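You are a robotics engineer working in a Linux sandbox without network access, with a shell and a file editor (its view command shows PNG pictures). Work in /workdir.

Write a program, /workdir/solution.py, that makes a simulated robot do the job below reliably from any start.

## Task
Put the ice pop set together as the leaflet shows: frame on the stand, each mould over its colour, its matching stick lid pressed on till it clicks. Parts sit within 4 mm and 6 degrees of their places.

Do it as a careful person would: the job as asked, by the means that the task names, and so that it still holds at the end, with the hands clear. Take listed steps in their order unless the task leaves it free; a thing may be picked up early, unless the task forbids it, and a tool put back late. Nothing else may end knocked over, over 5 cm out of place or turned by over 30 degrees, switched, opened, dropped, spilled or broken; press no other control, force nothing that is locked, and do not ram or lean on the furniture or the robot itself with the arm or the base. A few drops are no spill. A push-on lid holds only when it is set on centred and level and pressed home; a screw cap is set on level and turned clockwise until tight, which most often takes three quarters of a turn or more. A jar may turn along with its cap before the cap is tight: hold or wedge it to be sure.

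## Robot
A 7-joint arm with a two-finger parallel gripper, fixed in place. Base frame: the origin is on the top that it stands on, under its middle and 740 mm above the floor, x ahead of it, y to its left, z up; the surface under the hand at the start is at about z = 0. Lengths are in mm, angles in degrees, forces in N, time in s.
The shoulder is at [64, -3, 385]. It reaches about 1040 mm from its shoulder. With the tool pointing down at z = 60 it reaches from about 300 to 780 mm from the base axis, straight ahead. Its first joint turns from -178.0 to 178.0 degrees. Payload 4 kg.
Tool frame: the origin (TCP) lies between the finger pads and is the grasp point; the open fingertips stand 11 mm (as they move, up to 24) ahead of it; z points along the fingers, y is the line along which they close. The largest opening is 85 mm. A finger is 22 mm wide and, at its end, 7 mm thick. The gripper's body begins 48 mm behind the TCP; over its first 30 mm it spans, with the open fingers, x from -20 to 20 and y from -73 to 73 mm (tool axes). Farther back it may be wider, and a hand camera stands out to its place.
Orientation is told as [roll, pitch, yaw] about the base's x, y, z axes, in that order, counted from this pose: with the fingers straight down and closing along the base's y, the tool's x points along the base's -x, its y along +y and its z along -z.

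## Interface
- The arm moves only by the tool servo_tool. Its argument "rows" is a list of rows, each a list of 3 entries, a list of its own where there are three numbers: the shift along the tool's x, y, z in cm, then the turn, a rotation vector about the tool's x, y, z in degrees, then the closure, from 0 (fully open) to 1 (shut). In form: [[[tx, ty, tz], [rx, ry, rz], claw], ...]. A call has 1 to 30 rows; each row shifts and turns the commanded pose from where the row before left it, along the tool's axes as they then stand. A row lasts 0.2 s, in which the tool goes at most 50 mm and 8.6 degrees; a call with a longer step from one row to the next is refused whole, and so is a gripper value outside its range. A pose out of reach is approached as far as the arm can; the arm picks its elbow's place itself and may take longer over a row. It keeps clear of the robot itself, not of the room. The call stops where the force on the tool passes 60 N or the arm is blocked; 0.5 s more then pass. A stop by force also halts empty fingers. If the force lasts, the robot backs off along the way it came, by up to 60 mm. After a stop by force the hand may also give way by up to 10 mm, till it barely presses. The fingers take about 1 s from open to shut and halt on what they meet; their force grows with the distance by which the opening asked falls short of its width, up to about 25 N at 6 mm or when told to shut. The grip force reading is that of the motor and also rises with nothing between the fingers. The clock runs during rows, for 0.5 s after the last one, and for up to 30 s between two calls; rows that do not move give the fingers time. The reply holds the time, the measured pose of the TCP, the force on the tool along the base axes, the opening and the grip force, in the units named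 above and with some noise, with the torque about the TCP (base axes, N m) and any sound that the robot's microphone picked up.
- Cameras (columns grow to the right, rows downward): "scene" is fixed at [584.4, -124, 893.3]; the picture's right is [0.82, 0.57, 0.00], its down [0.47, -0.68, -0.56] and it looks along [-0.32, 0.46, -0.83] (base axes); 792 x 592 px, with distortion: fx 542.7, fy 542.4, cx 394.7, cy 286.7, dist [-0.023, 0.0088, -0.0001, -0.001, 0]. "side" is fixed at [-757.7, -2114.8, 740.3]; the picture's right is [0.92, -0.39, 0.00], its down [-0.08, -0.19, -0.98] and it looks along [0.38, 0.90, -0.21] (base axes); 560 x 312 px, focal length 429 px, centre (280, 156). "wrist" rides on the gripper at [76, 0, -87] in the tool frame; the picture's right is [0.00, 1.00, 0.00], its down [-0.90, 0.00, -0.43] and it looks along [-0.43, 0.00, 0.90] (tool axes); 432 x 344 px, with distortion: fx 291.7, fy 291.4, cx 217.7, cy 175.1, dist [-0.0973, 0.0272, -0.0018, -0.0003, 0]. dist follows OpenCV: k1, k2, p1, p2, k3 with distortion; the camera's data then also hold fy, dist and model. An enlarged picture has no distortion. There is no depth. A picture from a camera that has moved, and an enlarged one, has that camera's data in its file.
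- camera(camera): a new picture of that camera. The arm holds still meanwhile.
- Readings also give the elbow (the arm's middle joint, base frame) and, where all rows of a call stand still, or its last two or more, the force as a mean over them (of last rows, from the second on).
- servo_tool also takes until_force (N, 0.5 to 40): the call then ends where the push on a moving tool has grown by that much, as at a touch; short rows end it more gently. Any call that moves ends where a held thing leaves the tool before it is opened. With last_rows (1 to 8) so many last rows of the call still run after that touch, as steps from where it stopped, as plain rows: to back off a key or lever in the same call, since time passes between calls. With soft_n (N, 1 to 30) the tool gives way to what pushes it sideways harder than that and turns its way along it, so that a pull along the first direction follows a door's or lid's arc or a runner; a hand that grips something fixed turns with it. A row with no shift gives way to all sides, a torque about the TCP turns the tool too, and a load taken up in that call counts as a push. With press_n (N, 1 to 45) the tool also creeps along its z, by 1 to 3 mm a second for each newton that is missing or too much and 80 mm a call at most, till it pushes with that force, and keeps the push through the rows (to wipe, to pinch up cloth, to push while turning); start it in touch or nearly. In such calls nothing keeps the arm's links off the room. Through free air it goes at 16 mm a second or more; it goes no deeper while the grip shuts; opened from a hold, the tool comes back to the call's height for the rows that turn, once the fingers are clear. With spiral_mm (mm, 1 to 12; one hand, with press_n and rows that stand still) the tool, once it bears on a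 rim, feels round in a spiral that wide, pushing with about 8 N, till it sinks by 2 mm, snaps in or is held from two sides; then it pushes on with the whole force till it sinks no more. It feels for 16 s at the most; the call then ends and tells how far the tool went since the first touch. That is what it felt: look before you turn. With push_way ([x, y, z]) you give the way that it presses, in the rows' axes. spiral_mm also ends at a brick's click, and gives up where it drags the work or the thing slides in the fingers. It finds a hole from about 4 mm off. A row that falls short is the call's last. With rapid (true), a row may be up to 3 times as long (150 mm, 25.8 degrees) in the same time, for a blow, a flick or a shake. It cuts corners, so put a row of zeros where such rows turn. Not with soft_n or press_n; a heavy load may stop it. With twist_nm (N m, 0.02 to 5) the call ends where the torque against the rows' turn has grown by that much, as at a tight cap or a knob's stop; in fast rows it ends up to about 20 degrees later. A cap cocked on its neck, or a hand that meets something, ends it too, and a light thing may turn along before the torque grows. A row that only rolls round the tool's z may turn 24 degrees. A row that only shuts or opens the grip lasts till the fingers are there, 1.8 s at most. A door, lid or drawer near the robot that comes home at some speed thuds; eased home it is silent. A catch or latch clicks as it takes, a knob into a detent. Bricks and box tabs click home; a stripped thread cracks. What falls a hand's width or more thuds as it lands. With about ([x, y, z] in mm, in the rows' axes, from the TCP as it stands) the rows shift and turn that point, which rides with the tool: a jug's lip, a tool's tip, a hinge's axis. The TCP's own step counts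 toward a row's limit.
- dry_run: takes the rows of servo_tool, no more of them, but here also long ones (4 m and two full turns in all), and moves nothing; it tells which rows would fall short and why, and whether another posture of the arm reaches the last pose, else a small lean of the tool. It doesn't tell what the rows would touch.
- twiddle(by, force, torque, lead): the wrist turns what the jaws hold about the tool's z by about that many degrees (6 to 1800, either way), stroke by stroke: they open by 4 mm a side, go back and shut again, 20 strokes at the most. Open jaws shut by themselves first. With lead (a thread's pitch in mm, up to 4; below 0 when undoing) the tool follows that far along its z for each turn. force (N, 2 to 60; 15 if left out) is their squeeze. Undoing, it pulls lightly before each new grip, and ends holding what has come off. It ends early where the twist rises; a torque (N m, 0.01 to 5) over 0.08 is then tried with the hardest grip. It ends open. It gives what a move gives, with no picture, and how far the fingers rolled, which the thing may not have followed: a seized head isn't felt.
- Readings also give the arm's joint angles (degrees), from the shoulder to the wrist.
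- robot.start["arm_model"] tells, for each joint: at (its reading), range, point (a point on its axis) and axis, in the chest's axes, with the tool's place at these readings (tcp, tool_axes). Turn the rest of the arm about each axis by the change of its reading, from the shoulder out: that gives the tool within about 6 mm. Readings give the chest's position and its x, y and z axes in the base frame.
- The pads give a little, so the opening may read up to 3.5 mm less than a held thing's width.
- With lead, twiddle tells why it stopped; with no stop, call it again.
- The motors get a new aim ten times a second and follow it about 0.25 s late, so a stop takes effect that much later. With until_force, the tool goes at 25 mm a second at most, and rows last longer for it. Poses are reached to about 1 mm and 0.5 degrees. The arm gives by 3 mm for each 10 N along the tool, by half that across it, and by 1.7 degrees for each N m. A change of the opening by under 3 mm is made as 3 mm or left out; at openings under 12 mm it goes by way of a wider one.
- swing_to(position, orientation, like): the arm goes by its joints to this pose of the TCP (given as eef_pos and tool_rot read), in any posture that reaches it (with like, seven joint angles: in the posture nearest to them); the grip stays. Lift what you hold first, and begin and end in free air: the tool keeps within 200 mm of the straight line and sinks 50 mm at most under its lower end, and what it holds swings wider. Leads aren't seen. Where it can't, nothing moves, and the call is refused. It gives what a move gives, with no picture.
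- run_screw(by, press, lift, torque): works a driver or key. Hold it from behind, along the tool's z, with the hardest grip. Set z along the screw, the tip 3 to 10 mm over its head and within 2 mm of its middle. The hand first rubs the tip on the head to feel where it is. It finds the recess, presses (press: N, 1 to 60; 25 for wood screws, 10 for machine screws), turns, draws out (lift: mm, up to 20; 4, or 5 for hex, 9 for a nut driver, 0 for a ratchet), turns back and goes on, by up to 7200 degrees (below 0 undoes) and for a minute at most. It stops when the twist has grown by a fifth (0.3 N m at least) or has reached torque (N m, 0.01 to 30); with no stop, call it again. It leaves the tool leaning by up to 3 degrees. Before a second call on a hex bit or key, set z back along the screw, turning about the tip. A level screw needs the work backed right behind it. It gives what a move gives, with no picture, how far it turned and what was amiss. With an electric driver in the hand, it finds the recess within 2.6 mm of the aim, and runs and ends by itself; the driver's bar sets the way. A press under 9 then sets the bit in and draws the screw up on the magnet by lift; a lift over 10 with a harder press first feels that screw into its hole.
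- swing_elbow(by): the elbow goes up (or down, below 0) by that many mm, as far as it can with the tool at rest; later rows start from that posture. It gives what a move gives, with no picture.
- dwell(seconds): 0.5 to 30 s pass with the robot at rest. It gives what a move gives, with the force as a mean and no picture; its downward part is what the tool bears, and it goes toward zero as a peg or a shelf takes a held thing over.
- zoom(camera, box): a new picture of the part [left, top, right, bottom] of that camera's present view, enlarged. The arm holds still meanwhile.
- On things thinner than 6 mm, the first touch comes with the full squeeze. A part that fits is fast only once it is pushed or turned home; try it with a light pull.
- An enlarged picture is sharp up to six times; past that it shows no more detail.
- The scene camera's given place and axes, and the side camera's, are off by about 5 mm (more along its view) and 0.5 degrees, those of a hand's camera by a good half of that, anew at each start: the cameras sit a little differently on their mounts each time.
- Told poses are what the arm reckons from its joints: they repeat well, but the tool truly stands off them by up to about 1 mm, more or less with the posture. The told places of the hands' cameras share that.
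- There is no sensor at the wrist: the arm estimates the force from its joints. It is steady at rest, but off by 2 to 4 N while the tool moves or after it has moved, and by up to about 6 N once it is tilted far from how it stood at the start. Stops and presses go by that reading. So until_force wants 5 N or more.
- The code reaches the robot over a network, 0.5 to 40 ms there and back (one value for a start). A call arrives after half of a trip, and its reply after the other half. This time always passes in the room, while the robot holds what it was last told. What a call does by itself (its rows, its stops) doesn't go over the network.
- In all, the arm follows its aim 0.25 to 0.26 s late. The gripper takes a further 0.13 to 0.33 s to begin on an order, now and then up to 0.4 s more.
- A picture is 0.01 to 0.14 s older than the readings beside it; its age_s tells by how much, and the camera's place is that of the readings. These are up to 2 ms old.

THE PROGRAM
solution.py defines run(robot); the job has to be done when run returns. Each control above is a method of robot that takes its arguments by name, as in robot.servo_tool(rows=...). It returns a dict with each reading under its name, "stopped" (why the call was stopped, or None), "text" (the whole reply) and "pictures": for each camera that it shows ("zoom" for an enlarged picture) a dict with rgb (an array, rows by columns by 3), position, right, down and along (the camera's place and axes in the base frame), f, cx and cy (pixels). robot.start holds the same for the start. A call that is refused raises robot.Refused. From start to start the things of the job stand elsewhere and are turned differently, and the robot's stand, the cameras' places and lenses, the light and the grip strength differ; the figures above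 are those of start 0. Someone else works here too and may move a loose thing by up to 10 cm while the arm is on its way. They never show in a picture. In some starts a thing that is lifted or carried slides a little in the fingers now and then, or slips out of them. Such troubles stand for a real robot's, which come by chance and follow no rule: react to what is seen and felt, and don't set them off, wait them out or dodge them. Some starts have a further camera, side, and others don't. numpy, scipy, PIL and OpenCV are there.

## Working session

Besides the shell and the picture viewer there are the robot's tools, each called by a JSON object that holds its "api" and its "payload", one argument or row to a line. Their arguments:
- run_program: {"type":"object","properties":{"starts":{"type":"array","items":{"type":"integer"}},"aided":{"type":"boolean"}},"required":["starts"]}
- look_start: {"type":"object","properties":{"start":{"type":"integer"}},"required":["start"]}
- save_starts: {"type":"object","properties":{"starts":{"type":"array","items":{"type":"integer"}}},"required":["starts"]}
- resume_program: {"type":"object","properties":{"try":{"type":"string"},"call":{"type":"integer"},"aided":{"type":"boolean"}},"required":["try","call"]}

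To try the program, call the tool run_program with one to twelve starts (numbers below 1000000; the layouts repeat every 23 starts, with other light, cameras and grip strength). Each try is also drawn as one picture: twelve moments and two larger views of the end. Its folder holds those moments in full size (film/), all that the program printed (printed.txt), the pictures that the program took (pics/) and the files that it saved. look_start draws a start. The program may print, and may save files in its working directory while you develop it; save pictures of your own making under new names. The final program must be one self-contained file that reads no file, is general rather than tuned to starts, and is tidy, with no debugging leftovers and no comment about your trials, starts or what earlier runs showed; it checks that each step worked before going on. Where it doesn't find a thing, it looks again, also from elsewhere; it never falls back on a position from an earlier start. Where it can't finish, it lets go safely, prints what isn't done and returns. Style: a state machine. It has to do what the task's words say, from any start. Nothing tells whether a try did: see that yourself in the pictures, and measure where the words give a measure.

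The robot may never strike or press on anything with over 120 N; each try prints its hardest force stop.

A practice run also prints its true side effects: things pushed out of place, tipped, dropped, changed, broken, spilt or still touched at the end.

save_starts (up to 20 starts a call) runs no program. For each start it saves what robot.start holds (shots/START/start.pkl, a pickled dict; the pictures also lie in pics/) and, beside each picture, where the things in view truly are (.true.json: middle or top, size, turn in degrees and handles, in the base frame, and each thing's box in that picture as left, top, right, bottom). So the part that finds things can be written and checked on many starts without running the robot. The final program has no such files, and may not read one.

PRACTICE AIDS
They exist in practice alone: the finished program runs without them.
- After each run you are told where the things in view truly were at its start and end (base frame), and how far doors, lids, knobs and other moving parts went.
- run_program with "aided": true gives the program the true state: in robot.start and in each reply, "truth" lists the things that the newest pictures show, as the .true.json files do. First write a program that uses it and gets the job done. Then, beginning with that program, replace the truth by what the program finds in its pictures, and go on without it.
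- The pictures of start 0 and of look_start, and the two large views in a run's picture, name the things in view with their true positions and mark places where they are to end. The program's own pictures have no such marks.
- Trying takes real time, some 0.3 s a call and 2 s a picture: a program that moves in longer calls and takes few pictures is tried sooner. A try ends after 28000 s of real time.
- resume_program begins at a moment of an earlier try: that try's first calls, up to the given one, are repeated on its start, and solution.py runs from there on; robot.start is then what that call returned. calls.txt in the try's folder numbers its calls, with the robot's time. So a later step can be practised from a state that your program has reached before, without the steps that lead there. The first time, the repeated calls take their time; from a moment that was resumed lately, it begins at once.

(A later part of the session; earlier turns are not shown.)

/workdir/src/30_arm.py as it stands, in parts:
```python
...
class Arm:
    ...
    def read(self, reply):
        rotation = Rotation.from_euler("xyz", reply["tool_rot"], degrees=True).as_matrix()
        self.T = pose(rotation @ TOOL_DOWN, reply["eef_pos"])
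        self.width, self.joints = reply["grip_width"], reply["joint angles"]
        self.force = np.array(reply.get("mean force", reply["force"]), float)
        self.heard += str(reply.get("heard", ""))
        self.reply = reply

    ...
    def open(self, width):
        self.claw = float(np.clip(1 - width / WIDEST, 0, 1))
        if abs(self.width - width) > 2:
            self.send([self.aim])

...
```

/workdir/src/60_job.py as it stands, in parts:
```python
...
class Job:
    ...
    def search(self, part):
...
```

{"api": "run_program", "payload": {
  "starts": [0,6,8,9],
  "aided": true
}}

```text
start 0: the program ran to its end; ended at 382 s after 296 calls; force stops 0; side effects: none; picture: runs/009_start0/film.png
truly, at the start (base frame, mm): white frame middle [455.0, 320.0, 34.0], turned -90.0 degrees; red pop mould middle [327.0, 703.0, 57.0], turned -78.0 degrees; orange pop mould middle [235.0, 512.0, 57.0], turned 136.0 degrees; yellow pop mould middle [415.0, 614.0, 57.0], turned 114.0 degrees; green pop mould middle [448.0, 789.0, 11.0], turned -9.0 degrees; blue pop mould middle [481.0, 707.0, 57.0], turned -123.0 degrees; purple pop mould middle [263.0, 709.0, 57.0], turned -65.0 degrees; red stick lid middle [295.0, 0.0, 66.0], turned -90.0 degrees; orange stick lid middle [445.0, 85.0, 66.0], turned -90.0 degrees; yellow stick lid middle [370.0, 85.0, 66.0], turned -90.0 degrees; green stick lid middle [445.0, 0.0, 66.0], turned -90.0 degrees; blue stick lid middle [295.0, 85.0, 66.0], turned -90.0 degrees; purple stick lid middle [370.0, 0.0, 66.0], turned -90.0 degrees; steel stand middle [275.0, 320.0, 43.0], turned -90.0 degrees; grey prep board middle [350.0, 320.0, 36.0], turned -90.0 degrees; leaflet middle [644.0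, 332.0, 133.0], turned -91.0 degrees
truly, at the end (base frame, mm): white frame middle [275.0, 321.0, 72.0], turned -90.0 degrees; red pop mould middle [312.0, 389.0, 65.0], turned -90.0 degrees; orange pop mould middle [312.0, 320.0, 65.0], turned 90.0 degrees; yellow pop mould middle [312.0, 254.0, 65.0], turned 90.0 degrees; green pop mould middle [239.0, 390.0, 65.0], turned 91.0 degrees; blue pop mould middle [239.0, 320.0, 65.0], turned -90.0 degrees; purple pop mould middle [240.0, 252.0, 65.0], turned -90.0 degrees; red stick lid middle [312.0, 389.0, 94.0], turned -90.0 degrees; orange stick lid middle [312.0, 320.0, 94.0], turned -90.0 degrees; yellow stick lid middle [312.0, 254.0, 94.0], turned -90.0 degrees; green stick lid middle [239.0, 390.0, 94.0], turned 90.0 degrees; blue stick lid middle [239.0, 320.0, 94.0], turned -90.0 degrees; purple stick lid middle [240.0, 252.0, 94.0], turned -90.0 degrees; grey prep board middle [350.0, 320.0, 36.0], turned -90.0 degrees; steel stand middle [275.0, 320.0, 43.0], turned -90.0 degrees; leaflet middle [644.0, 332.0, 133.0], turned -91.0 degrees
85
#248 322s cpu0 plan blue lid w12 lean0 open34 c20 final True [239. 321. 106.]
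#251 325s cpu0 approach [295.3  85.5  65.8] y89.7 t0.0 ERR [ 0.3  0.5 -0.2] -0.3 tilt 0 0.88/1.00
#255 329s cpu0 take w11.9 bias [-0.3  0.2  1.9  0.  -0.2  0. ] 0.92/0.39
#260 334s cpu0 carry slid [ 0.  -0.1 -0.4 -0.   0.3  0. ] [239.  321.1 165.9] y90.0 t0.3 ERR [0.  1.1 0.9] -0.0 tilt 0 0.83/0.33 0.94/0.22
#261 338s cpu0 lower left [ 0.4 -1.1  3.3] F [-2.   0.   2.2]
      #265 !  {'heard': 'snap'} [239.4, 321.4, 136.2] [-2.5, -1.7, 21.5] 11.9
#266 342s cpu0 press 5 calls snap left [ 0.1 -1.1  2. ]
#269 345s cpu0 check [239.  319.8  92.3] y90.0 t0.0 ERR [ 0.  -0.2 -1.7] -0.0 tilt 0 0.95/0.88
#269 345s cpu0 plan green lid w12 lean0 open34 c15 final True [239. 390. 106.]
#272 352s cpu0 approach [445.3  -0.3  65.6] y89.8 t0.0 ERR [ 0.3 -0.3 -0.4] -0.2 tilt 0 0.90/1.00
#276 356s cpu0 take w11.9 bias [-0.1  0.   1.9  0.  -0.1  0. ] 0.98/0.40
#281 365s cpu0 carry slid [-0.1  0.1  0.2  0.1 -0.   0. ] [239.5 389.1 164. ] y-90.2 t0.1 ERR [ 0.5  0.1 -1. ] -0.2 tilt 0 0.81/0.39 0.96/0.24
#282 368s cpu0 lower left [-0.2  0.1  2.3] F [-2.3  1.3  0.5]
      #286 !  {'heard': 'snap'} [238.8, 389.8, 136.6] [-3.9, -1.8, 19.6] 11.9
#287 372s cpu0 press 5 calls snap left [0.2 0.3 1.3]
#290 374s cpu0 check [238.9 390.   92.2] y-90.9 t0.0 ERR [-0.1  0.  -1.8] -0.9 tilt 0 0.76/0.85
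#296 382s cpu1 inspect       frame [274.5 320.2  72.1] y89.8 t0.2 ERR [-0.5 -0.8  0.1] -0.2 tilt 0
      yellow mould [311.5 254.4  63.8] y90.1 t0.0 ERR [-0.5  0.4 -1.2] 0.1 tilt 0
      orange mould [310.7 320.9  63.8] y90.1 t0.0 ERR [-1.3  0.9 -1.2] 0.1 tilt 0
      red mould [311.6 388.4  63.8] y90.1 t0.0 ERR [-0.4 -0.6 -1.2] 0.1 tilt 0
      purple mould [238.7 253.5  63.8] y89.9 t0.0 ERR [-1.3  1.5 -1.2] -0.1 tilt 0
      blue mould [238.5 321.3  63.8] y90.0 t0.0 ERR [-0.5  1.3 -1.2] 0.0 tilt 0
      green mould [238.8 389.7  63.8] y-90.3 t0.0 ERR [-0.2 -0.3 -1.2] -1.3 tilt 0
      yellow lid [311.4 253.7  93.2] y90.0 t0.5 ERR [-0.6 -0.3 -0.8] 0.0 tilt 0
      orange lid [311.3 319.3  93. ] y89.6 t0.2 ERR [-0.7 -0.7 -1. ] -0.4 tilt 0
      red lid [311.3 387.9  92.1] y90.0 t0.5 ERR [-0.7 -1.1 -1.9] -0.0 tilt 0
      purple lid [239.5 252.9  93. ] y89.7 t0.4 ERR [-0.5  0.9 -1. ] -0.3 tilt 0
      blue lid [238.9 319.3  93.2] y90.0 t0.5 ERR [-0.1 -0.7 -0.8] -0.0 tilt 0
      green lid [238.9 389.6  92.4] y-90.5 t0.8 ERR [-0.1 -0.4 -1.6] -0.5 tilt 0 0.90 0.87 0.86 0.87 0.79 0.86 0.80
The ice pop set is put together.

start 6: the program ran to its end; ended at 764 s after 575 calls; force stops 0; side effects: none; picture: runs/009_start6/film.png
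truly, at the start (base frame, mm): white frame middle [619.0, 46.0, 34.0], turned -135.0 degrees; red pop mould middle [725.0, 272.0, 57.0], turned -135.0 degrees; orange pop mould middle [603.0, 393.0, 57.0], turned 62.0 degrees; yellow pop mould middle [635.0, 269.0, 57.0], turned 35.0 degrees; green pop mould middle [788.0, 433.0, 57.0], turned 29.0 degrees; blue pop mould middle [964.0, 189.0, 11.0], turned 58.0 degrees; purple pop mould middle [672.0, 325.0, 57.0], turned -135.0 degrees; red stick lid middle [279.0, -67.0, 66.0], turned -135.0 degrees; orange stick lid middle [445.0, -113.0, 66.0], turned -135.0 degrees; yellow stick lid middle [392.0, -60.0, 66.0], turned -135.0 degrees; green stick lid middle [385.0, -173.0, 66.0], turned -135.0 degrees; blue stick lid middle [339.0, -7.0, 66.0], turned -135.0 degrees; purple stick lid middle [332.0, -120.0, 66.0], turned -135.0 degrees; leaflet middle [713.0, -146.0, 133.0], turned -133.0 degrees; grey prep board middle [544.0, 120.0, 36.0], turned -135.0 degrees; steel stand middle [491.0, 173.0, 43.0], turned -135.0 degrees
truly, at the end (base frame, mm): white frame middle [492.0, 172.0, 72.0], turned -135.0 degrees; red pop mould middle [565.0, 195.0, 65.0], turned -135.0 degrees; orange pop mould middle [518.0, 145.0, 65.0], turned 45.0 degrees; yellow pop mould middle [469.0, 97.0, 65.0], turned 45.0 degrees; green pop mould middle [514.0, 247.0, 65.0], turned 45.0 degrees; blue pop mould middle [466.0, 199.0, 65.0], turned 45.0 degrees; purple pop mould middle [417.0, 150.0, 65.0], turned -135.0 degrees; red stick lid middle [565.0, 195.0, 94.0], turned -134.0 degrees; orange stick lid middle [561.0, -62.0, 33.0], turned 162.0 degrees; yellow stick lid middle [469.0, 97.0, 94.0], turned -135.0 degrees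; green stick lid middle [514.0, 247.0, 94.0], turned -134.0 degrees; blue stick lid middle [466.0, 199.0, 94.0], turned -135.0 degrees; purple stick lid middle [417.0, 150.0, 94.0], turned -135.0 degrees; grey prep board middle [545.0, 120.0, 36.0], turned -135.0 degrees; steel stand middle [492.0, 172.0, 43.0], turned -135.0 degrees; leaflet middle [713.0, -146.0, 133.0], turned -133.0 degrees
]
#535 716s cpu0 approach [339.7  -7.6  65.8] y44.9 t0.0 ERR [ 0.7 -0.6 -0.2] -0.1 tilt 0 0.91/1.00
#539 720s cpu0 take w11.9 bias [-0.5  0.1  1.3  0.  -0.2 -0. ] 0.91/0.38
#544 725s cpu0 carry slid [ 0.1 -0.1 -0.3 -0.   0.1  0. ] [467.5 199.  166. ] y45.5 t0.1 ERR [ 0.5 -0.   0. ] -0.5 tilt 0 0.84/0.32 0.99/0.14
#545 729s cpu0 lower left [-0.4 -0.2  2.7] F [-2.2 -0.1  1.3]
      #548 !  {'heard': 'snap'} [467.4, 198.7, 136.9] [-3.5, -2.5, 12.7] 11.9
#549 732s cpu0 press 4 calls snap left [-1.1  0.5  1.5]
#552 734s cpu0 check [466.5 198.6  92.6] y45.8 t0.0 ERR [ 0.5 -0.4 -1.4] 0.8 tilt 0 0.94/0.81
#552 734s cpu0 plan green lid w12 lean0 open34 c14 final True [515. 247. 107.]
#555 738s cpu0 approach [ 385.6 -174.    65.8] y45.0 t0.0 ERR [ 0.6 -1.  -0.2] -0.0 tilt 0 0.93/1.00
#559 742s cpu0 take w11.9 bias [ 0.2  0.1  1.8  0.  -0.2 -0. ] 0.94/0.38
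#564 750s cpu0 carry slid [ 0.2 -0.2 -0.5 -0.   0.2 -0. ] [515.4 246.8 165.5] y45.6 t0.4 ERR [-0.6 -0.2  0.5] -0.4 tilt 0 0.80/0.35 0.97/0.10
      #565 ! stopped in row 15: the force on the tool changed by as much as was asked; the commanded pose now lies on the row's line, as far along as the tool got {'heard': 'snap'} [515.1, 247.2, 137.3] [-0.9, 0.6, -1.3] 11.9
#565 754s cpu0 lower left [-0.8  0.1  2.2] F [-0.9  0.6 -1.3]
#566 754s cpu0 press 1 calls snap left [-0.4  0.6  2.9]
#569 756s cpu0 check [514.7 246.7  92.7] y45.3 t0.0 ERR [ 0.7 -0.3 -1.3] -0.7 tilt 0 0.88/0.86
#575 764s cpu1 inspect       frame [492.7 171.6  71.4] y44.9 t0.2 ERR [ 0.7 -0.4 -0.6] -0.1 tilt 0
      yellow mould [470.4 100.2  64.2] y45.4 t0.0 ERR [ 1.4  3.2 -0.8] 0.4 tilt 0
      orange mould [518.3 144.6  64.9] y45.2 t0.3 ERR [ 0.3 -0.4 -0.1] 0.2 tilt 0
      red mould [566.2 196.2  64.2] y45.4 t0.0 ERR [ 1.2  1.2 -0.8] 0.4 tilt 0
      purple mould [418.5 150.4  64.2] y45.0 t0.0 ERR [ 1.5  0.4 -0.8] -0.0 tilt 0
      blue mould [467.8 199.   64.1] y45.5 t0.0 ERR [ 1.8 -0.  -0.9] 0.5 tilt 0
      green mould [515.3 246.6  64.2] y45.6 t0.0 ERR [ 1.3 -0.4 -0.8] 0.6 tilt 0
      yellow lid [469.9  96.5  92.8] y45.6 t0.6 ERR [ 0.9 -0.5 -1.2] 0.6 tilt 0
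      orange lid lost
      red lid [565.7 194.9  92.7] y45.5 t0.4 ERR [ 0.7 -0.1 -1.3] -0.5 tilt 0
      purple lid [417.6 149.6  92.6] y44.9 t0.2 ERR [ 0.6 -0.4 -1.4] -0.1 tilt 0
      blue lid [466.8 198.6  92.6] y45.7 t0.4 ERR [ 0.8 -0.4 -1.4] 0.7 tilt 0
      green lid [515.3 246.5  92.4] y45.3 t0.3 ERR [ 1.3 -0.5 -1.6] -0.7 tilt 0 0.89 0.84 0.90 0.92 0.80 0.81 0.86
Not done: orange lid

start 8: the program ran to its end; ended at 510 s after 389 calls; force stops 0; side effects: none; picture: runs/009_start8/film.png
truly, at the start (base frame, mm): white frame middle [455.0, 220.0, 34.0], turned -90.0 degrees; red pop mould middle [400.0, 691.0, 11.0], turned 7.0 degrees; orange pop mould middle [207.0, 474.0, 57.0], turned -93.0 degrees; yellow pop mould middle [472.0, 571.0, 57.0], turned -71.0 degrees; green pop mould middle [517.0, 503.0, 57.0], turned 38.0 degrees; blue pop mould middle [326.0, 691.0, 21.0], turned 98.0 degrees; purple pop mould middle [261.0, 394.0, 57.0], turned 110.0 degrees; red stick lid middle [295.0, -100.0, 66.0], turned -90.0 degrees; orange stick lid middle [445.0, -15.0, 66.0], turned -90.0 degrees; yellow stick lid middle [370.0, -15.0, 66.0], turned -90.0 degrees; green stick lid middle [445.0, -100.0, 66.0], turned -90.0 degrees; blue stick lid middle [295.0, -15.0, 66.0], turned -90.0 degrees; purple stick lid middle [370.0, -100.0, 66.0], turned -90.0 degrees; steel stand middle [275.0, 220.0, 43.0], turned -90.0 degrees
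truly, at the end (base frame, mm): white frame middle [275.0, 221.0, 72.0], turned -90.0 degrees; red pop mould middle [312.0, 290.0, 65.0], turned -90.0 degrees; orange pop mould middle [312.0, 221.0, 65.0], turned -90.0 degrees; yellow pop mould middle [312.0, 152.0, 65.0], turned -90.0 degrees; green pop mould middle [239.0, 288.0, 65.0], turned 90.0 degrees; blue pop mould middle [239.0, 222.0, 65.0], turned 90.0 degrees; purple pop mould middle [238.0, 153.0, 65.0], turned 90.0 degrees; red stick lid middle [312.0, 290.0, 94.0], turned 90.0 degrees; orange stick lid middle [312.0, 221.0, 94.0], turned 89.0 degrees; yellow stick lid middle [312.0, 152.0, 94.0], turned 90.0 degrees; green stick lid middle [239.0, 288.0, 94.0], turned 89.0 degrees; blue stick lid middle [239.0, 222.0, 94.0], turned -90.0 degrees; purple stick lid middle [238.0, 153.0, 94.0], turned 90.0 degrees; steel stand middle [275.0, 220.0, 43.0], turned -90.0 degrees; grey prep board middle [350.0, 220.0, 36.0], turned -90.0 degrees
.88
#344 454s cpu0 plan blue lid w26 lean8 open48 c33 final True [239. 221. 107.]
#346 457s cpu0 approach [294.8 -15.   65.8] y89.7 t0.1 ERR [-0.2  0.  -0.2] -0.3 tilt 0 0.90/0.70
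#350 461s cpu0 take w25.8 bias [-0.2 -0.1  0.8 -0.  -0.7 -0. ] 0.97/0.37
#355 466s cpu0 carry slid [ 0.1  0.1 -0.3 -0.   0.3 -0.1] [238.9 220.5 166.9] y90.3 t0.4 ERR [-0.1 -0.5 -0.1] 0.3 tilt 0 0.89/0.62 0.97/0.32
#356 470s cpu0 lower left [ 0.6 -0.2  1.8] F [0.5 1.5 1.4]
      #359 !  {'heard': 'snap'} [241.3, 221.2, 138.4] [0.0, 0.2, 18.1] 25.8
#360 472s cpu0 press 4 calls snap left [ 0.3 -0.   0.8]
#363 474s cpu0 check [238.2 221.2  93.1] y90.1 t0.1 ERR [-0.8 -0.8 -0.9] 0.1 tilt 0 0.95/0.61
#363 474s cpu0 plan green lid w12 lean0 open34 c15 final True [239. 289. 107.]
#366 479s cpu0 approach [ 444.6 -100.1   65.9] y90.0 t0.0 ERR [-0.4 -0.1 -0.1] -0.0 tilt 0 0.91/1.00
#370 484s cpu0 take w11.9 bias [-1.  -0.1  1.6 -0.   0.  -0. ] 0.98/0.40
#375 494s cpu0 carry slid [ 0.8  0.  -2.  -0.1  0.1 -0. ] [239.3 289.5 168. ] y-90.7 t0.1 ERR [0.3 0.5 2. ] 0.3 tilt 0 0.77/0.46 0.96/0.15
#376 497s cpu0 lower left [ 0.4 -0.3  3.6] F [0.3 0.1 1.6]
      #379 !  {'heard': 'snap'} [238.9, 288.3, 136.5] [0.1, -1.1, 17.4] 11.9
#380 500s cpu0 press 4 calls snap left [-0.2 -0.4  2.4]
#383 502s cpu0 check [238.2 287.6  93.2] y-91.2 t0.0 ERR [-0.8 -0.4 -0.8] -0.2 tilt 0 0.84/0.86
#389 510s cpu1 inspect       frame [275.  220.1  72.8] y89.7 t0.4 ERR [ 0.  -0.9  0.8] -0.3 tilt 0
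      yellow mould [311.5 152.1  64.7] y89.7 t0.0 ERR [-0.5  0.1 -0.3] -0.3 tilt 0
      orange mould [311.4 221.9  64.7] y89.5 t0.0 ERR [-0.6  0.9 -0.3] -0.5 tilt 0
      red mould [311.3 290.2  64.7] y89.8 t0.0 ERR [-0.7  0.2 -0.3] -0.2 tilt 0
      purple mould [238.6 152.1  64.7] y89.8 t0.0 ERR [ 0.6 -0.9 -0.3] -0.2 tilt 0
      blue mould [238.7 221.1  64.7] y90.0 t0.0 ERR [-0.3 -0.9 -0.3] 0.0 tilt 0
      green mould [238.6 289.1  64.7] y89.5 t0.0 ERR [-0.4  1.1 -0.3] -0.5 tilt 0
      yellow lid [311.5 150.8  94.8] y-89.8 t0.7 ERR [-0.5 -1.2  0.8] 0.2 tilt 0
      orange lid [311.8 220.3  94.3] y-90.7 t0.4 ERR [-0.2 -0.7  0.3] 0.3 tilt 0
      red lid [311.6 288.8  93.6] y-90.2 t0.2 ERR [-0.4 -1.2 -0.4] -0.2 tilt 0
      purple lid [237.6 153.1  94.3] y-91.3 t0.9 ERR [-0.4  0.1  0.3] -1.3 tilt 0
      blue lid [238.  221.5  94.3] y89.5 t0.8 ERR [-1.  -0.5  0.3] -0.5 tilt 0
      green lid [238.4 287.3  93.6] y-91.0 t0.3 ERR [-0.6 -0.7 -0.4] -0.0 tilt 0 0.89 0.82 0.87 0.89 0.64 0.74 0.86
The ice pop set is put together.

start 9: the program ran to its end; ended at 416 s after 339 calls; force stops 0; side effects: none; picture: runs/009_start9/film.png
truly, at the start (base frame, mm): white frame middle [455.0, 320.0, 34.0], turned -90.0 degrees; red pop mould middle [311.0, 706.0, 57.0], turned 56.0 degrees; orange pop mould middle [244.0, 683.0, 57.0], turned -45.0 degrees; yellow pop mould middle [608.0, 542.0, 11.0], turned 82.0 degrees; green pop mould middle [336.0, 618.0, 57.0], turned 77.0 degrees; blue pop mould middle [422.0, 790.0, 11.0], turned 174.0 degrees; purple pop mould middle [204.0, 550.0, 57.0], turned -67.0 degrees; red stick lid middle [295.0, 0.0, 66.0], turned -90.0 degrees; orange stick lid middle [445.0, 85.0, 66.0], turned -90.0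 degrees; yellow stick lid middle [370.0, 85.0, 66.0], turned -90.0 degrees; green stick lid middle [445.0, 0.0, 66.0], turned -90.0 degrees; blue stick lid middle [295.0, 85.0, 66.0], turned -90.0 degrees; purple stick lid middle [370.0, 0.0, 66.0], turned -90.0 degrees; leaflet middle [660.0, 261.0, 133.0], turned -91.0 degrees; grey prep board middle [350.0, 320.0, 36.0], turned -90.0 degrees; steel stand middle [275.0, 320.0, 43.0], turned -90.0 degrees
truly, at the end (base frame, mm): white frame middle [275.0, 320.0, 72.0], turned -90.0 degrees; red pop mould middle [312.0, 388.0, 65.0], turned 91.0 degrees; orange pop mould middle [311.0, 319.0, 65.0], turned -90.0 degrees; yellow pop mould middle [312.0, 252.0, 65.0], turned 90.0 degrees; green pop mould middle [239.0, 387.0, 65.0], turned 89.0 degrees; blue pop mould middle [240.0, 319.0, 65.0], turned 90.0 degrees; purple pop mould middle [240.0, 251.0, 65.0], turned -90.0 degrees; red stick lid middle [312.0, 388.0, 94.0], turned -89.0 degrees; orange stick lid middle [311.0, 319.0, 94.0], turned -90.0 degrees; yellow stick lid middle [312.0, 252.0, 94.0], turned -89.0 degrees; green stick lid middle [239.0, 387.0, 94.0], turned -90.0 degrees; blue stick lid middle [240.0, 319.0, 94.0], turned -89.0 degrees; purple stick lid middle [240.0, 251.0, 94.0], turned -90.0 degrees; grey prep board middle [350.0, 320.0, 36.0], turned -90.0 degrees; steel stand middle [275.0, 320.0, 43.0], turned -90.0 degrees; leaflet middle [660.0, 261.0, 133.0], turned -91.0 degrees
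 0.93/0.89
#293 364s cpu0 plan blue lid w12 lean0 open34 c20 final True [240. 319. 107.]
#296 366s cpu0 approach [295.4  85.2  65.8] y90.1 t0.0 ERR [ 0.4  0.2 -0.2] 0.1 tilt 0 0.90/1.00
#300 370s cpu0 take w12.0 bias [-0.7  0.1  1.7  0.  -0.2  0. ] 0.92/0.40
#305 375s cpu0 carry slid [ 0.2 -0.  -0.5  0.   0.1  0. ] [240.4 319.1 165.8] y90.1 t0.1 ERR [ 0.4  0.1 -0.2] 0.1 tilt 0 0.89/0.34 0.90/0.28
#306 379s cpu0 lower left [ 0.5 -0.2  3.1] F [ 0.8 -1.2  1.7]
      #309 !  {'heard': 'snap'} [240.6, 319.4, 136.7] [-0.4, -2.2, 15.6] 12.0
#310 382s cpu0 press 4 calls snap left [ 0.3 -0.5  1.7]
#313 384s cpu0 check [240.3 318.4  92.5] y90.6 t0.0 ERR [ 0.3 -0.6 -1.5] -0.4 tilt 0 0.95/0.89
#313 384s cpu0 plan green lid w12 lean0 open34 c15 final True [240. 386. 107.]
#316 388s cpu0 approach [445.4  -0.2  65.9] y90.0 t0.0 ERR [ 0.4 -0.2 -0.1] 0.0 tilt 0 0.93/1.00
#320 393s cpu0 take w12.0 bias [-0.4  0.1  1.8  0.  -0.2  0. ] 0.95/0.40
#325 399s cpu0 carry slid [-0.3 -0.1  0.6  0.   0.2  0. ] [239.9 386.1 165.3] y89.8 t0.3 ERR [ 0.9  0.1 -0.7] -0.2 tilt 0 0.78/0.42 0.97/0.19
#326 403s cpu0 lower left [0.5 0.1 1.9] F [-1.  -1.1  0.6]
      #329 !  {'heard': 'snap'} [240.1, 386.6, 137.0] [-0.4, -1.7, 12.8] 12.0
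#330 406s cpu0 press 4 calls snap left [0.3 0.1 0.7]
#333 408s cpu0 check [239.8 386.4  92.5] y89.9 t0.0 ERR [ 0.8 -0.6 -1.5] -0.1 tilt 0 0.79/0.88
#339 416s cpu1 inspect       frame [276.1 319.6  72.1] y90.0 t0.1 ERR [ 1.1 -0.4  0.1] 0.0 tilt 0
      yellow mould [313.2 252.6  64. ] y90.6 t0.0 ERR [ 1.2  0.6 -1. ] 0.6 tilt 0
      orange mould [312.2 319.2  64. ] y90.6 t0.0 ERR [ 1.2  0.2 -1. ] 0.6 tilt 0
      red mould [312.4 388.7  64. ] y90.5 t0.0 ERR [ 0.4  0.7 -1. ] -0.5 tilt 0
      purple mould [239.7 251.9  64.1] y89.9 t0.0 ERR [-0.3  0.9 -0.9] -0.1 tilt 0
      blue mould [240.  319.5  64. ] y90.3 t0.0 ERR [-0.   0.5 -1. ] 0.3 tilt 0
      green mould [239.5 386.4  64. ] y90.0 t0.0 ERR [ 0.5 -0.6 -1. ] 1.0 tilt 0
      yellow lid [313.  251.6  93.9] y90.8 t0.6 ERR [ 1.  -0.4 -0.1] -0.2 tilt 0
      orange lid [311.6 318.7  93.4] y89.9 t0.1 ERR [ 0.6 -0.3 -0.6] -0.1 tilt 0
      red lid [312.3 388.   93.1] y91.1 t0.3 ERR [ 0.3 -0.  -0.9] 0.1 tilt 0
      purple lid [240.4 250.9  93.3] y90.0 t0.3 ERR [ 0.4 -0.1 -0.7] -0.0 tilt 0
      blue lid [240.4 318.5  93.7] y90.6 t0.1 ERR [ 0.4 -0.5 -0.3] -0.4 tilt 0
      green lid [240.2 386.3  92.9] y89.8 t0.4 ERR [ 1.2 -0.7 -1.1] -0.2 tilt 0 0.96 0.87 0.88 0.88 0.75 0.90 0.84
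The ice pop set is put together.
```

```bash
cd /workdir; cat > dev/odd.py <<'E'
import sys,glob,re,os
for d in sorted(sum((glob.glob(f'/workdir/runs/{a}*') for a in sys.argv[1:]),[])):
    f=d+'/log.txt' if os.path.exists(d+'/log.txt') else d+'/printed.txt'
    L=open(f).read().split('\n'); print('==',os.path.basename(d))
    sv=False
    for l in L:
        l=re.sub(r' +',' ',l).replace('[ ','[')
        if ' inspect ' in l: sv=True
        if sv and l.startswith(' ') and '#' not in l and 'lost' not in l: continue
        m=re.search(r'ERR \[([^\]]*)\] (\S+)',l); bad=False
        if m: bad=max(abs(float(x)) for x in m.group(1).split())>2.5 or abs(float(m.group(2)))>3
        m=re.search(r'slid \[([^\]]*)\]',l)
        if m: bad|=max(abs(float(x)) for x in m.group(1).split())>1.5
        m=re.search(r'(approach|check|take) .* (\d\.\d\d)/\d\.\d\d$',l)
        if m: bad|=float(m.group(2))<0.68
        routine=re.match(r'#\d+ \d+s cpu\d+ (approach|check|take|carry|lower|press|survey|inspect|calibrate)',l) or (' plan ' in l and 'final True' in l) or (l.startswith(' ') and 'lost' not in l and '!' not in l and 'gone' not in l) or "'snap'" in l or not l
        if 'leaflet None' in l: bad=True
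        if bad or not routine: print(l[:190])
E
python dev/odd.py 009
```

```text
== 009_start0
#121 164s cpu2 plan green mould w44 lean135 open66 c106 final False [388. 461. 25.]
#137 190s cpu1 plan green mould w44 lean60 open66 c86 final False [425. 440. 14.]
#182 248s cpu0 carry slid [-0. -0. 3.1 0.1 0.3 0. ] [311.7 253.6 162.1] y90.2 t0.4 ERR [-0.3 0.6 0.1] 0.2 tilt 0 0.95/0.38 0.98/0.29
The ice pop set is put together.
== 009_start6
plan: no way to move the blue mould was found
#115 156s cpu1 choose blue mould [964.5 188. 11. ] y58.7 t89.0 ERR [0.5 -1. -0. ] 0.7 tilt 89 0.96/1.00 0.80/0.91 0.91/1.00
#115 156s cpu6 plan blue mould w44 lean145 open80 c160 final False [672. 193. 25.]
carry: the arm did not get to its pose
#128 178s cpu0 carry slid [0.4 0. -0.7 0. -0. -0. ] [683.5 153.1 49.8] y15.1 t89.2 ERR [0.5 -4.9 0.8] 1.1 tilt 89 0.63/0.35
#132 182s cpu1 plan blue mould w44 lean50 open66 c80 final False [683. 152. 14.]
 #214 ! stopped in row 8: the held thing left the tool; the commanded pose is now the measured one {'heard': 'thud'} [518.4, 125.3, 224.4] [-1.9, 0.0, -0.1] 0.0
carry: the arm did not get to its pose
#223 294s cpu1 choose orange lid [505.4 47.6 29.2] y-139.3 t92.9 ERR [0.4 -0.4 -0.8] -0.3 tilt 92 0.18/1.00 0.16/0.94 0.00/0.00
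#223 294s cpu4 plan orange lid w50 lean105 open72 c113 final False [559. -47. 29.]
#235 312s cpu0 carry slid [-0. -0. 0. 0. 0. 0.] [555.4 -61. 105.2] y165.2 t102.5 ERR [-3.6 -14. -6.8] 0.2 tilt 161 0.15/0.72
lower: the orange lid did not go down to its place
#240 318s cpu0 carry slid [-0. -0. 0. 0. 0. 0.] [555.6 -60.2 104.9] y165.2 t102.5 ERR [-3.4 -14.2 -7.1] 0.2 tilt 161 0.15/0.72
lower: the orange lid did not go down to its place
#247 328s cpu0 carry slid [-0. -0. 0. 0. 0. 0.] [504. 48. 101.2] y-138.8 t92.7 ERR [9. -10. -9.8] 0.2 tilt 151 0.15/0.72
lower: the orange lid did not go down to its place
#254 334s cpu0 carry slid [-0. -0. 0. 0. 0. 0.] [504.6 48.6 102.8] y-139.3 t93.1 ERR [8.6 -9.4 -9.2] -0.3 tilt 149 0.15/0.73
lower: the orange lid did not go down to its place
#266 346s cpu1 choose orange lid [527.9 16.7 32.5] y-136.4 t107.6 ERR [-0.1 -1.3 -0.5] 0.6 tilt 107 0.03/1.00 0.69/1.00 0.69/1.00
#266 346s cpu4 plan orange lid w50 lean105 open72 c108 final False [559. -47. 29.]
#281 370s cpu1 plan orange lid w26 lean60 open48 c90 final False [518. 147. 114.]
lower: the orange lid did not go down to its place
#299 397s cpu0 carry slid [-0.6 -0. 0.7 0. 1. 0.1] [518. 146.6 172. ] y45.3 t1.0 ERR [3. -2.4 -2. ] 0.3 tilt 5 0.93/0.20
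lower: the orange lid did not go down to its place
#306 407s cpu0 carry slid [1.2 -0. -2.3 0. -1.4 0. ] [556.6 -57.1 106.8] y164.8 t104.3 ERR [-0.4 -1.1 -2.2] -0.2 tilt 109 0.55/0.48
#310 413s cpu1 plan orange lid w26 lean60 open48 c90 final False [518. 147. 114.]
#322 429s cpu0 carry slid [-0.6 -0. 1.3 0. 0.8 0.1] [518.6 146.8 171. ] y45.4 t1.0 ERR [2.6 -2.2 -2. ] 0.4 tilt 4 0.93/0.20
lower: the orange lid did not go down to its place
#328 434s cpu0 carry slid [-0.5 0. 0.6 0. 0.8 0.1] [518.5 145.9 171.7] y45.4 t0.8 ERR [3.5 -3.1 -1.3] 0.4 tilt 5 0.94/0.20
lower: the orange lid did not go down to its place
#335 444s cpu0 carry slid [1.4 -0.1 -2.3 0. -1.6 0. ] [558.3 -57.3 106.6] y165.1 t104.3 ERR [0.3 -1.3 -2.4] 0.1 tilt 109 0.54/0.48
#339 450s cpu1 plan orange lid w26 lean60 open48 c90 final False [518. 147. 114.]
#351 466s cpu0 carry slid [-0.8 0. 1.6 0. 0.9 0. ] [518.8 145.9 171.2] y45.7 t1.0 ERR [3.8 -2.1 -1.8] -0.3 tilt 4 0.95/0.20
lower: the orange lid did not go down to its place
#357 471s cpu0 carry slid [-0.8 -0. 1.1 -0. 0.9 0. ] [518.6 146.3 171.9] y45.7 t1.0 ERR [3.6 -3.7 -3.1] -0.3 tilt 5 0.96/0.20
lower: the orange lid did not go down to its place
#364 482s cpu0 carry slid [1.4 -0.1 -2.4 -0. -1.6 -0. ] [558.3 -58.4 106.2] y165.5 t104.3 ERR [0.3 -1.4 -1.8] 0.5 tilt 109 0.56/0.47
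#368 487s cpu1 plan orange lid w26 lean60 open48 c90 final False [518. 147. 114.]
#380 503s cpu0 carry slid [-0.8 0. 1.8 0.1 0.6 0.1] [518.5 146.1 170.6] y45.4 t0.9 ERR [3.5 -1.9 -2.4] 0.4 tilt 4 0.93/0.20
lower: the orange lid did not go down to its place
#386 509s cpu0 carry slid [-0.7 0. 1.1 0.1 0.7 0.1] [518.4 146.1 171.3] y45.5 t0.7 ERR [4.4 -2.9 -3.7] 0.5 tilt 5 0.94/0.20
lower: the orange lid did not go down to its place
#393 519s cpu0 carry slid [1.2 -0.1 -2.4 0. -1.4 0.1] [558.7 -59.5 105.8] y165.6 t104.1 ERR [-0.3 -2.5 -2.2] -0.4 tilt 108 0.59/0.47
#397 524s cpu0 check [558.3 -60.7 30.8] y166.1 t102.8 ERR [0.3 -2.7 -2.2] 0.1 tilt 107 0.90/0.93
#397 524s cpu1 plan orange lid w26 lean60 open48 c90 final False [518. 147. 114.]
#401 529s cpu0 approach [558.3 -60.6 30.7] y166.0 t102.8 ERR [0.3 -2.6 -2.3] -0.0 tilt 107 0.90/0.92
#405 533s cpu0 take w26.1 bias [0.2 0.1 -0.1 -0. -1.2 -0.1] 0.64/0.48
#409 541s cpu0 carry slid [-1. 0.1 1.9 0. 1.1 0.1] [518.4 145.3 170.7] y45.6 t0.9 ERR [3.4 -2.7 -2.3] -0.4 tilt 4 0.93/0.20
lower: the orange lid did not go down to its place
#415 546s cpu0 carry slid [-1. -0. 1.3 0. 1.2 0.1] [518.5 145.6 171. ] y45.5 t1.1 ERR [4.5 -4.4 -4. ] -0.5 tilt 5 0.95/0.19
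lower: the orange lid did not go down to its place
#422 557s cpu0 carry slid [1.7 -0.1 -3.2 0. -1.8 0.1] [558.9 -57.1 105.7] y166.0 t104.5 ERR [-0.1 -2.1 -2.3] -0.0 tilt 109 0.58/0.47
#426 562s cpu1 plan orange lid w26 lean60 open48 c90 final False [518. 147. 114.]
#438 581s cpu0 carry slid [-0.8 -0. 1.9 0.1 0.8 0.1] [519.9 145.3 169.9] y45.5 t1.0 ERR [3.9 -2.7 -2.1] 0.5 tilt 4 0.94/0.20
lower: the orange lid did not go down to its place
#444 587s cpu0 carry slid [-0.6 0. 0.6 0.1 0.9 0.1] [517.9 145.9 171.7] y45.6 t0.9 ERR [4.9 -3.1 -3.3] 0.6 tilt 5 0.94/0.20
lower: the orange lid did not go down to its place
#451 599s cpu0 carry slid [1.2 -0.1 -2.2 0.1 -1.6 0.1] [559.6 -59.3 106.4] y166.2 t104.5 ERR [-0.4 -2.3 -2.6] -0.8 tilt 109 0.56/0.49
#455 604s cpu1 plan orange lid w26 lean60 open48 c90 final False [518. 147. 114.]
#459 609s cpu0 approach [559. -60.7 30.7] y167.1 t102.9 ERR [0. -2.7 -2.3] 0.1 tilt 107 0.89/0.92
#463 613s cpu0 take w26.1 bias [-0.3 -0. -0.4 -0. -0.8 -0. ] 0.58/0.47
#467 620s cpu0 carry slid [-0.9 0. 1.6 0. 0.8 0.1] [519. 145.8 171.4] y45.8 t1.0 ERR [4. -3.2 -2.6] 0.8 tilt 3 0.94/0.20
lower: the orange lid did not go down to its place
#473 626s cpu0 carry slid [-0.5 0.1 0.7 0. 0.9 0.1] [517.9 146.4 171.7] y45.2 t0.9 ERR [4.9 -3.6 -3.3] 0.2 tilt 4 0.95/0.20
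lower: the orange lid did not go down to its place
#480 636s cpu0 carry slid [0.9 -0. -2.2 -0. -0.9 0. ] [559.8 -58.2 105.4] y167.1 t103.9 ERR [-0.2 -2.2 -3.6] -0.9 tilt 108 0.62/0.45
#484 641s cpu0 check [559. -61.8 30.7] y167.4 t102.8 ERR [-0. -2.8 -2.3] 0.4 tilt 107 0.90/0.92
#484 641s cpu1 plan orange lid w26 lean75 open48 c101 final False [518. 147. 114.]
take: the fingers met something on the way to the orange lid
 #527 ! {'the tool went since the first touch': [-0.5, 0.2, -0.1]} [419.0, 150.4, 138.0] [-3.1, -1.8, 7.5] 11.9
 orange lid lost
Not done: orange lid
== 009_start8
#73 109s cpu2 plan red mould w42 lean105 open64 c112 final False [388. 361. 25.]
#89 133s cpu1 plan red mould w44 lean50 open66 c76 final False [425. 340. 14.]
#136 186s cpu0 carry slid [-0.9 -0. -5.5 0. 0.1 -0. ] [237.7 153.5 125.8] y89.9 t0.3 ERR [-0.3 0.5 -0.2] -0.1 tilt 0 0.86/0.68 0.93/0.30
#140 192s cpu1 plan blue mould w24 lean105 open46 c57 final False [382. 340. 35.]
#157 214s cpu0 plan blue mould w24 lean50 open46 c40 final False [425. 340. 14.]
#165 224s cpu0 take w23.5 bias [0.7 -0.2 -4.3 -0.1 1.6 -0.1] 0.55/0.74
#169 229s cpu0 carry slid [0. -0. 0. 0. 0. 0.] [425.1 338.8 80.7] y-0.2 t0.1 ERR [-29.9 -1.2 9.7] -0.2 tilt 19 0.29/0.72
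lower: the blue mould did not go down to its place
#174 233s cpu0 carry slid [0. -0. 0. 0. 0. 0.] [424.8 339.1 80.3] y-0.3 t0.4 ERR [-29.2 -0.9 9.3] -0.3 tilt 19 0.26/0.71
lower: the blue mould did not go down to its place
#180 240s cpu0 carry slid [0. -0. 0. 0. 0. 0.] [423.7 338.9 61.3] y0.3 t89.7 ERR [12.7 -0.1 21.3] 0.3 tilt 83 0.30/0.61
lower: the blue mould did not go down to its place
#186 245s cpu0 carry slid [0. -0. 0. 0. 0. 0.] [423.9 339.3 58.2] y6.9 t88.6 ERR [13.9 0.3 17.2] 3.9 tilt 88 0.31/0.63
lower: the blue mould did not go down to its place
#199 262s cpu1 choose blue mould [409.8 338.9 35. ] y3.2 t89.0 ERR [-1.2 -0.1 0. ] 2.2 tilt 89 0.58/1.00 0.83/1.00 0.53/1.00
#199 262s cpu0 plan blue mould w24 lean50 open46 c40 final False [425. 340. 14.]
#206 272s cpu0 take w23.5 bias [0.4 -0.2 -4.5 -0.1 1.6 -0.1] 0.58/0.74
#211 279s cpu0 carry slid [-1.6 0.1 5.4 0. -1.7 0. ] [426.8 339.6 75.3] y-0.2 t1.6 ERR [2.8 -0.4 -4.7] -0.2 tilt 0 0.88/0.65
 #225 ! stopped in row 4: the held thing left the tool; the commanded pose is now the measured one {'heard': 'thud'} [368.4, 310.5, 211.2] [0.9, 1.4, 0.7] 0.0
carry: the arm did not get to its pose
#234 305s cpu1 choose blue mould [394.3 324.8 56.3] y11.1 t0.0 ERR [0.3 -1.2 -0.7] 0.1 tilt 0 0.83/1.00 0.45/1.00 0.45/1.00
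#375 494s cpu0 carry slid [0.8 0. -2. -0.1 0.1 -0. ] [239.3 289.5 168. ] y-90.7 t0.1 ERR [0.3 0.5 2. ] 0.3 tilt 0 0.77/0.46 0.96/0.15
The ice pop set is put together.
== 009_start9
#44 66s cpu2 plan yellow mould w44 lean120 open66 c97 final False [389. 461. 25.]
#61 87s cpu1 plan yellow mould w44 lean50 open66 c81 final False [425. 440. 14.]
#69 98s cpu0 take w43.5 bias [1.9 0.1 -5.7 0. 2.1 0. ] 0.62/0.86
#74 104s cpu0 carry slid [-3.7 -0. 9.6 -0. -2.6 0. ] [427.9 438.1 70.5] y59.9 t2.8 ERR [2.9 -0.9 -8.5] -0.1 tilt 0 0.93/0.80
#143 184s cpu2 plan blue mould w44 lean135 open66 c104 final False [389. 461. 25.]
#159 208s cpu1 plan blue mould w44 lean50 open66 c81 final False [425. 440. 14.]
 #207 ! stopped in row 2: it sank and bears again, or is held from two sides; the commanded pose is now the measured one {'the tool went since the first touch': [-1.5, -2.3, -44.0]} [239.4, 
#263 332s cpu0 carry slid [0.9 0.1 -0.2 0.1 -2.1 0. ] [311.7 388. 165.5] y90.4 t2.2 ERR [-0.3 -1. 0.5] 0.4 tilt 0 0.76/0.71 0.97/0.29
The ice pop set is put together.
```

```bash
cd /workdir; ls; ls dev src; wc -l src/*.py; cat dev/build.sh; cat dev/hook.py
```

```text
dev
pics
runs
shots
solution.py
src
start0
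dev:
base.py
build.sh
cam.py
col.py
g.png
g2.png
geo.py
gg.py
grid.py
grip_a.png
grip_b.png
hook.py
lib.py
m0.png
m1.png
m2.png
m3.png
mont.py
odd.py
open0.png
open100.png
open30.png
open55.png
rect.py
run_tour.py
see.py
t1.py
t2.py
tt.py

src:
00_head.py
10_shapes.py
20_vision.py
30_arm.py
40_world.py
50_plan.py
60_job.py
  154 src/00_head.py
  171 src/10_shapes.py
  356 src/20_vision.py
  158 src/30_arm.py
  156 src/40_world.py
  178 src/50_plan.py
  371 src/60_job.py
 1544 total
#!/bin/sh
cd /workdir
if [ "$1" = final ]; then cat src/*.py > solution.py; else cat src/*.py dev/hook.py > solution.py; fi
python -c "import solution" && wc -l solution.py


# ======== development hook (not part of the final program)
import pickle as _pk, time as _time, traceback as _tb
class _Spy:
    def __init__(s,robot): s._r=robot; s.start=robot.start; s.Refused=robot.Refused; s.n=0; s.truth={}; s.t=0; s.note(robot.start)
    def note(s,r):
        s.t=r.get('t',s.t)
        if 'truth' in r and r.get('pictures'):
            tr=r['truth']; s.truth={t['name']:t for t in (tr['things'] if isinstance(tr,dict) else tr)}
    def __getattr__(s,k):
        f=getattr(s._r,k)
        def g(**kw):
            s.n+=1; r=f(**kw); s.note(r)
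            odd={a:b for a,b in r.items() if a not in s.start and a not in('mean force','truth','stopped') and not a.startswith(('joints allow','stopped in row'))}
            if k!='camera' and (odd or (r['stopped'] and 'as much as was asked' not in r['stopped'])): print(f'      #{s.n} !',(r['stopped'] or '')[:150],str(odd)[:250],r['eef_pos'],r['force'],r['grip_width'])
            return r
        return g
def _name(p): return 'white frame' if p.colour is None else p.colour+(' pop mould' if p.shape is MOULD else ' stick lid')
def _err(spy,p,T=None):
    T=p.T if T is None else T
    if T is None: return 'lost'
    c=apply(T,{FRAME:(0,0,6),MOULD:(0,0,42.5),LID:(0,0,-14)}[p.shape]); t=spy.truth.get(_name(p))
    s=f'{np.round(c,1)} y{heading(T[:3,0]):.1f} t{angle_between(T[:3,2],UP):.1f}'
    if t: s+=f" ERR {np.round(c-t['centre'],1)} {(heading(T[:3,0])-t['yaw']+90)%180-90:.1f} tilt {t['tilt']}"
    return s
def _six(T): return np.round(np.r_[T[:3,3],vector_of(T[:3,:3])],1)
def run(robot):
    np.set_printoptions(suppress=True,linewidth=200)
    spy=_Spy(robot); job=Job(spy); w=job.world; fits=[]; views=[]
    of=w.fit
    def fit(*a,**k):
        f=of(*a,**k); fits.append(f); return f
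    w.fit=fit
    ol=job.look
    def look(*a):
        before={p.name for p in w.parts if p.T is not None}
        v=ol(*a); v.call=spy.n
        gone=before-{p.name for p in w.parts if p.T is not None}
        if gone: print(f'      #{spy.n} gone',gone)
        views.append(dict(call=spy.n,cam=a[0] if a else 'wrist',told=v.told,focal=v.focal,middle=v.middle,dist=v.dist,rgb=np.clip(v.rgb,0,255).astype(np.uint8),tool=job.arm.T,width=job.arm.width,mount=v.camera.mount,parts={p.name:(p.T,p.last) for p in w.parts},held=job.held,part=job.part and job.part.name,truth=spy.truth,stand=w.stand_pose,slots=w.stand and w.stand.slots,board=w.board,leaflet=w.leaflet))
        return v
    job.look=look
    def spied(name):
        f=getattr(job,name)
        def g():
            del fits[:]; t0=_time.process_time(); n0=spy.n; h0=job.held
            nxt=f(); p=job.part; s=''
            sup=' '.join(f'{x.support:.2f}/{x.seen:.2f}' for x in fits[-3:])
            if name=='calibrate': s=f"stand {_six(w.stand_pose)} mount {_six(job.cameras['wrist'].mount)} true {spy.truth.get('steel stand',{}).get('centre')}"
            if name=='survey': s=f"leaflet {None if w.leaflet is None else _six(inverse(w.board)@w.leaflet)}\n"+'\n'.join(f'      {q.name} {_err(spy,q)}' for q in w.parts)
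            if name=='choose' and spy.n>n0: s=f'{p.name} {_err(spy,p)} {sup}'
            if name=='plan' and nxt.__name__=='approach': m=job.move; s=f"{p.name} w{m.grip.width} lean{angle_between(m.grip.T[:3,2],-UP):.0f} open{m.opening} c{m.cost:.0f} final {m.final} {np.round(m.target[:3,3])}"
            if name in('approach','check'): s=f'{_err(spy,p)} {sup}'
            if name=='take': s=f'w{job.arm.width} bias {_six(job.held@inverse(job.held_bias)@inverse(job.held))} {sup}'
            if name=='carry': s=f'slid {_six(job.held@inverse(h0))} {_err(spy,p,views[-1]["tool"]@job.held)} {sup}'
            if name=='lower': s=f'left {np.round(job.arm.T[:3,3]-job.seat()[:3,3],1)} F {job.arm.force}'
            if name=='press': s=f'{spy.n-n0} calls {job.arm.heard} left {np.round(job.arm.T[:3,3]-job.seat()[:3,3],1)}'
            if name=='inspect': s='\n'.join(f'      {q.name} {_err(spy,q)}' for q in w.parts)+' '+' '.join(f'{x.support:.2f}' for x in fits)
            if s: print(f'#{spy.n} {spy.t:.0f}s cpu{_time.process_time()-t0:.0f} {name} {s}')
            return nxt
        g.__name__=name; setattr(job,name,g)
    for n in 'find_stand calibrate survey choose plan approach take carry lower press release check recover inspect'.split(): spied(n)
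    try: job.run()
    except Exception: print(_tb.format_exc())
    _pk.dump(views,open('views.pkl','wb'))
```

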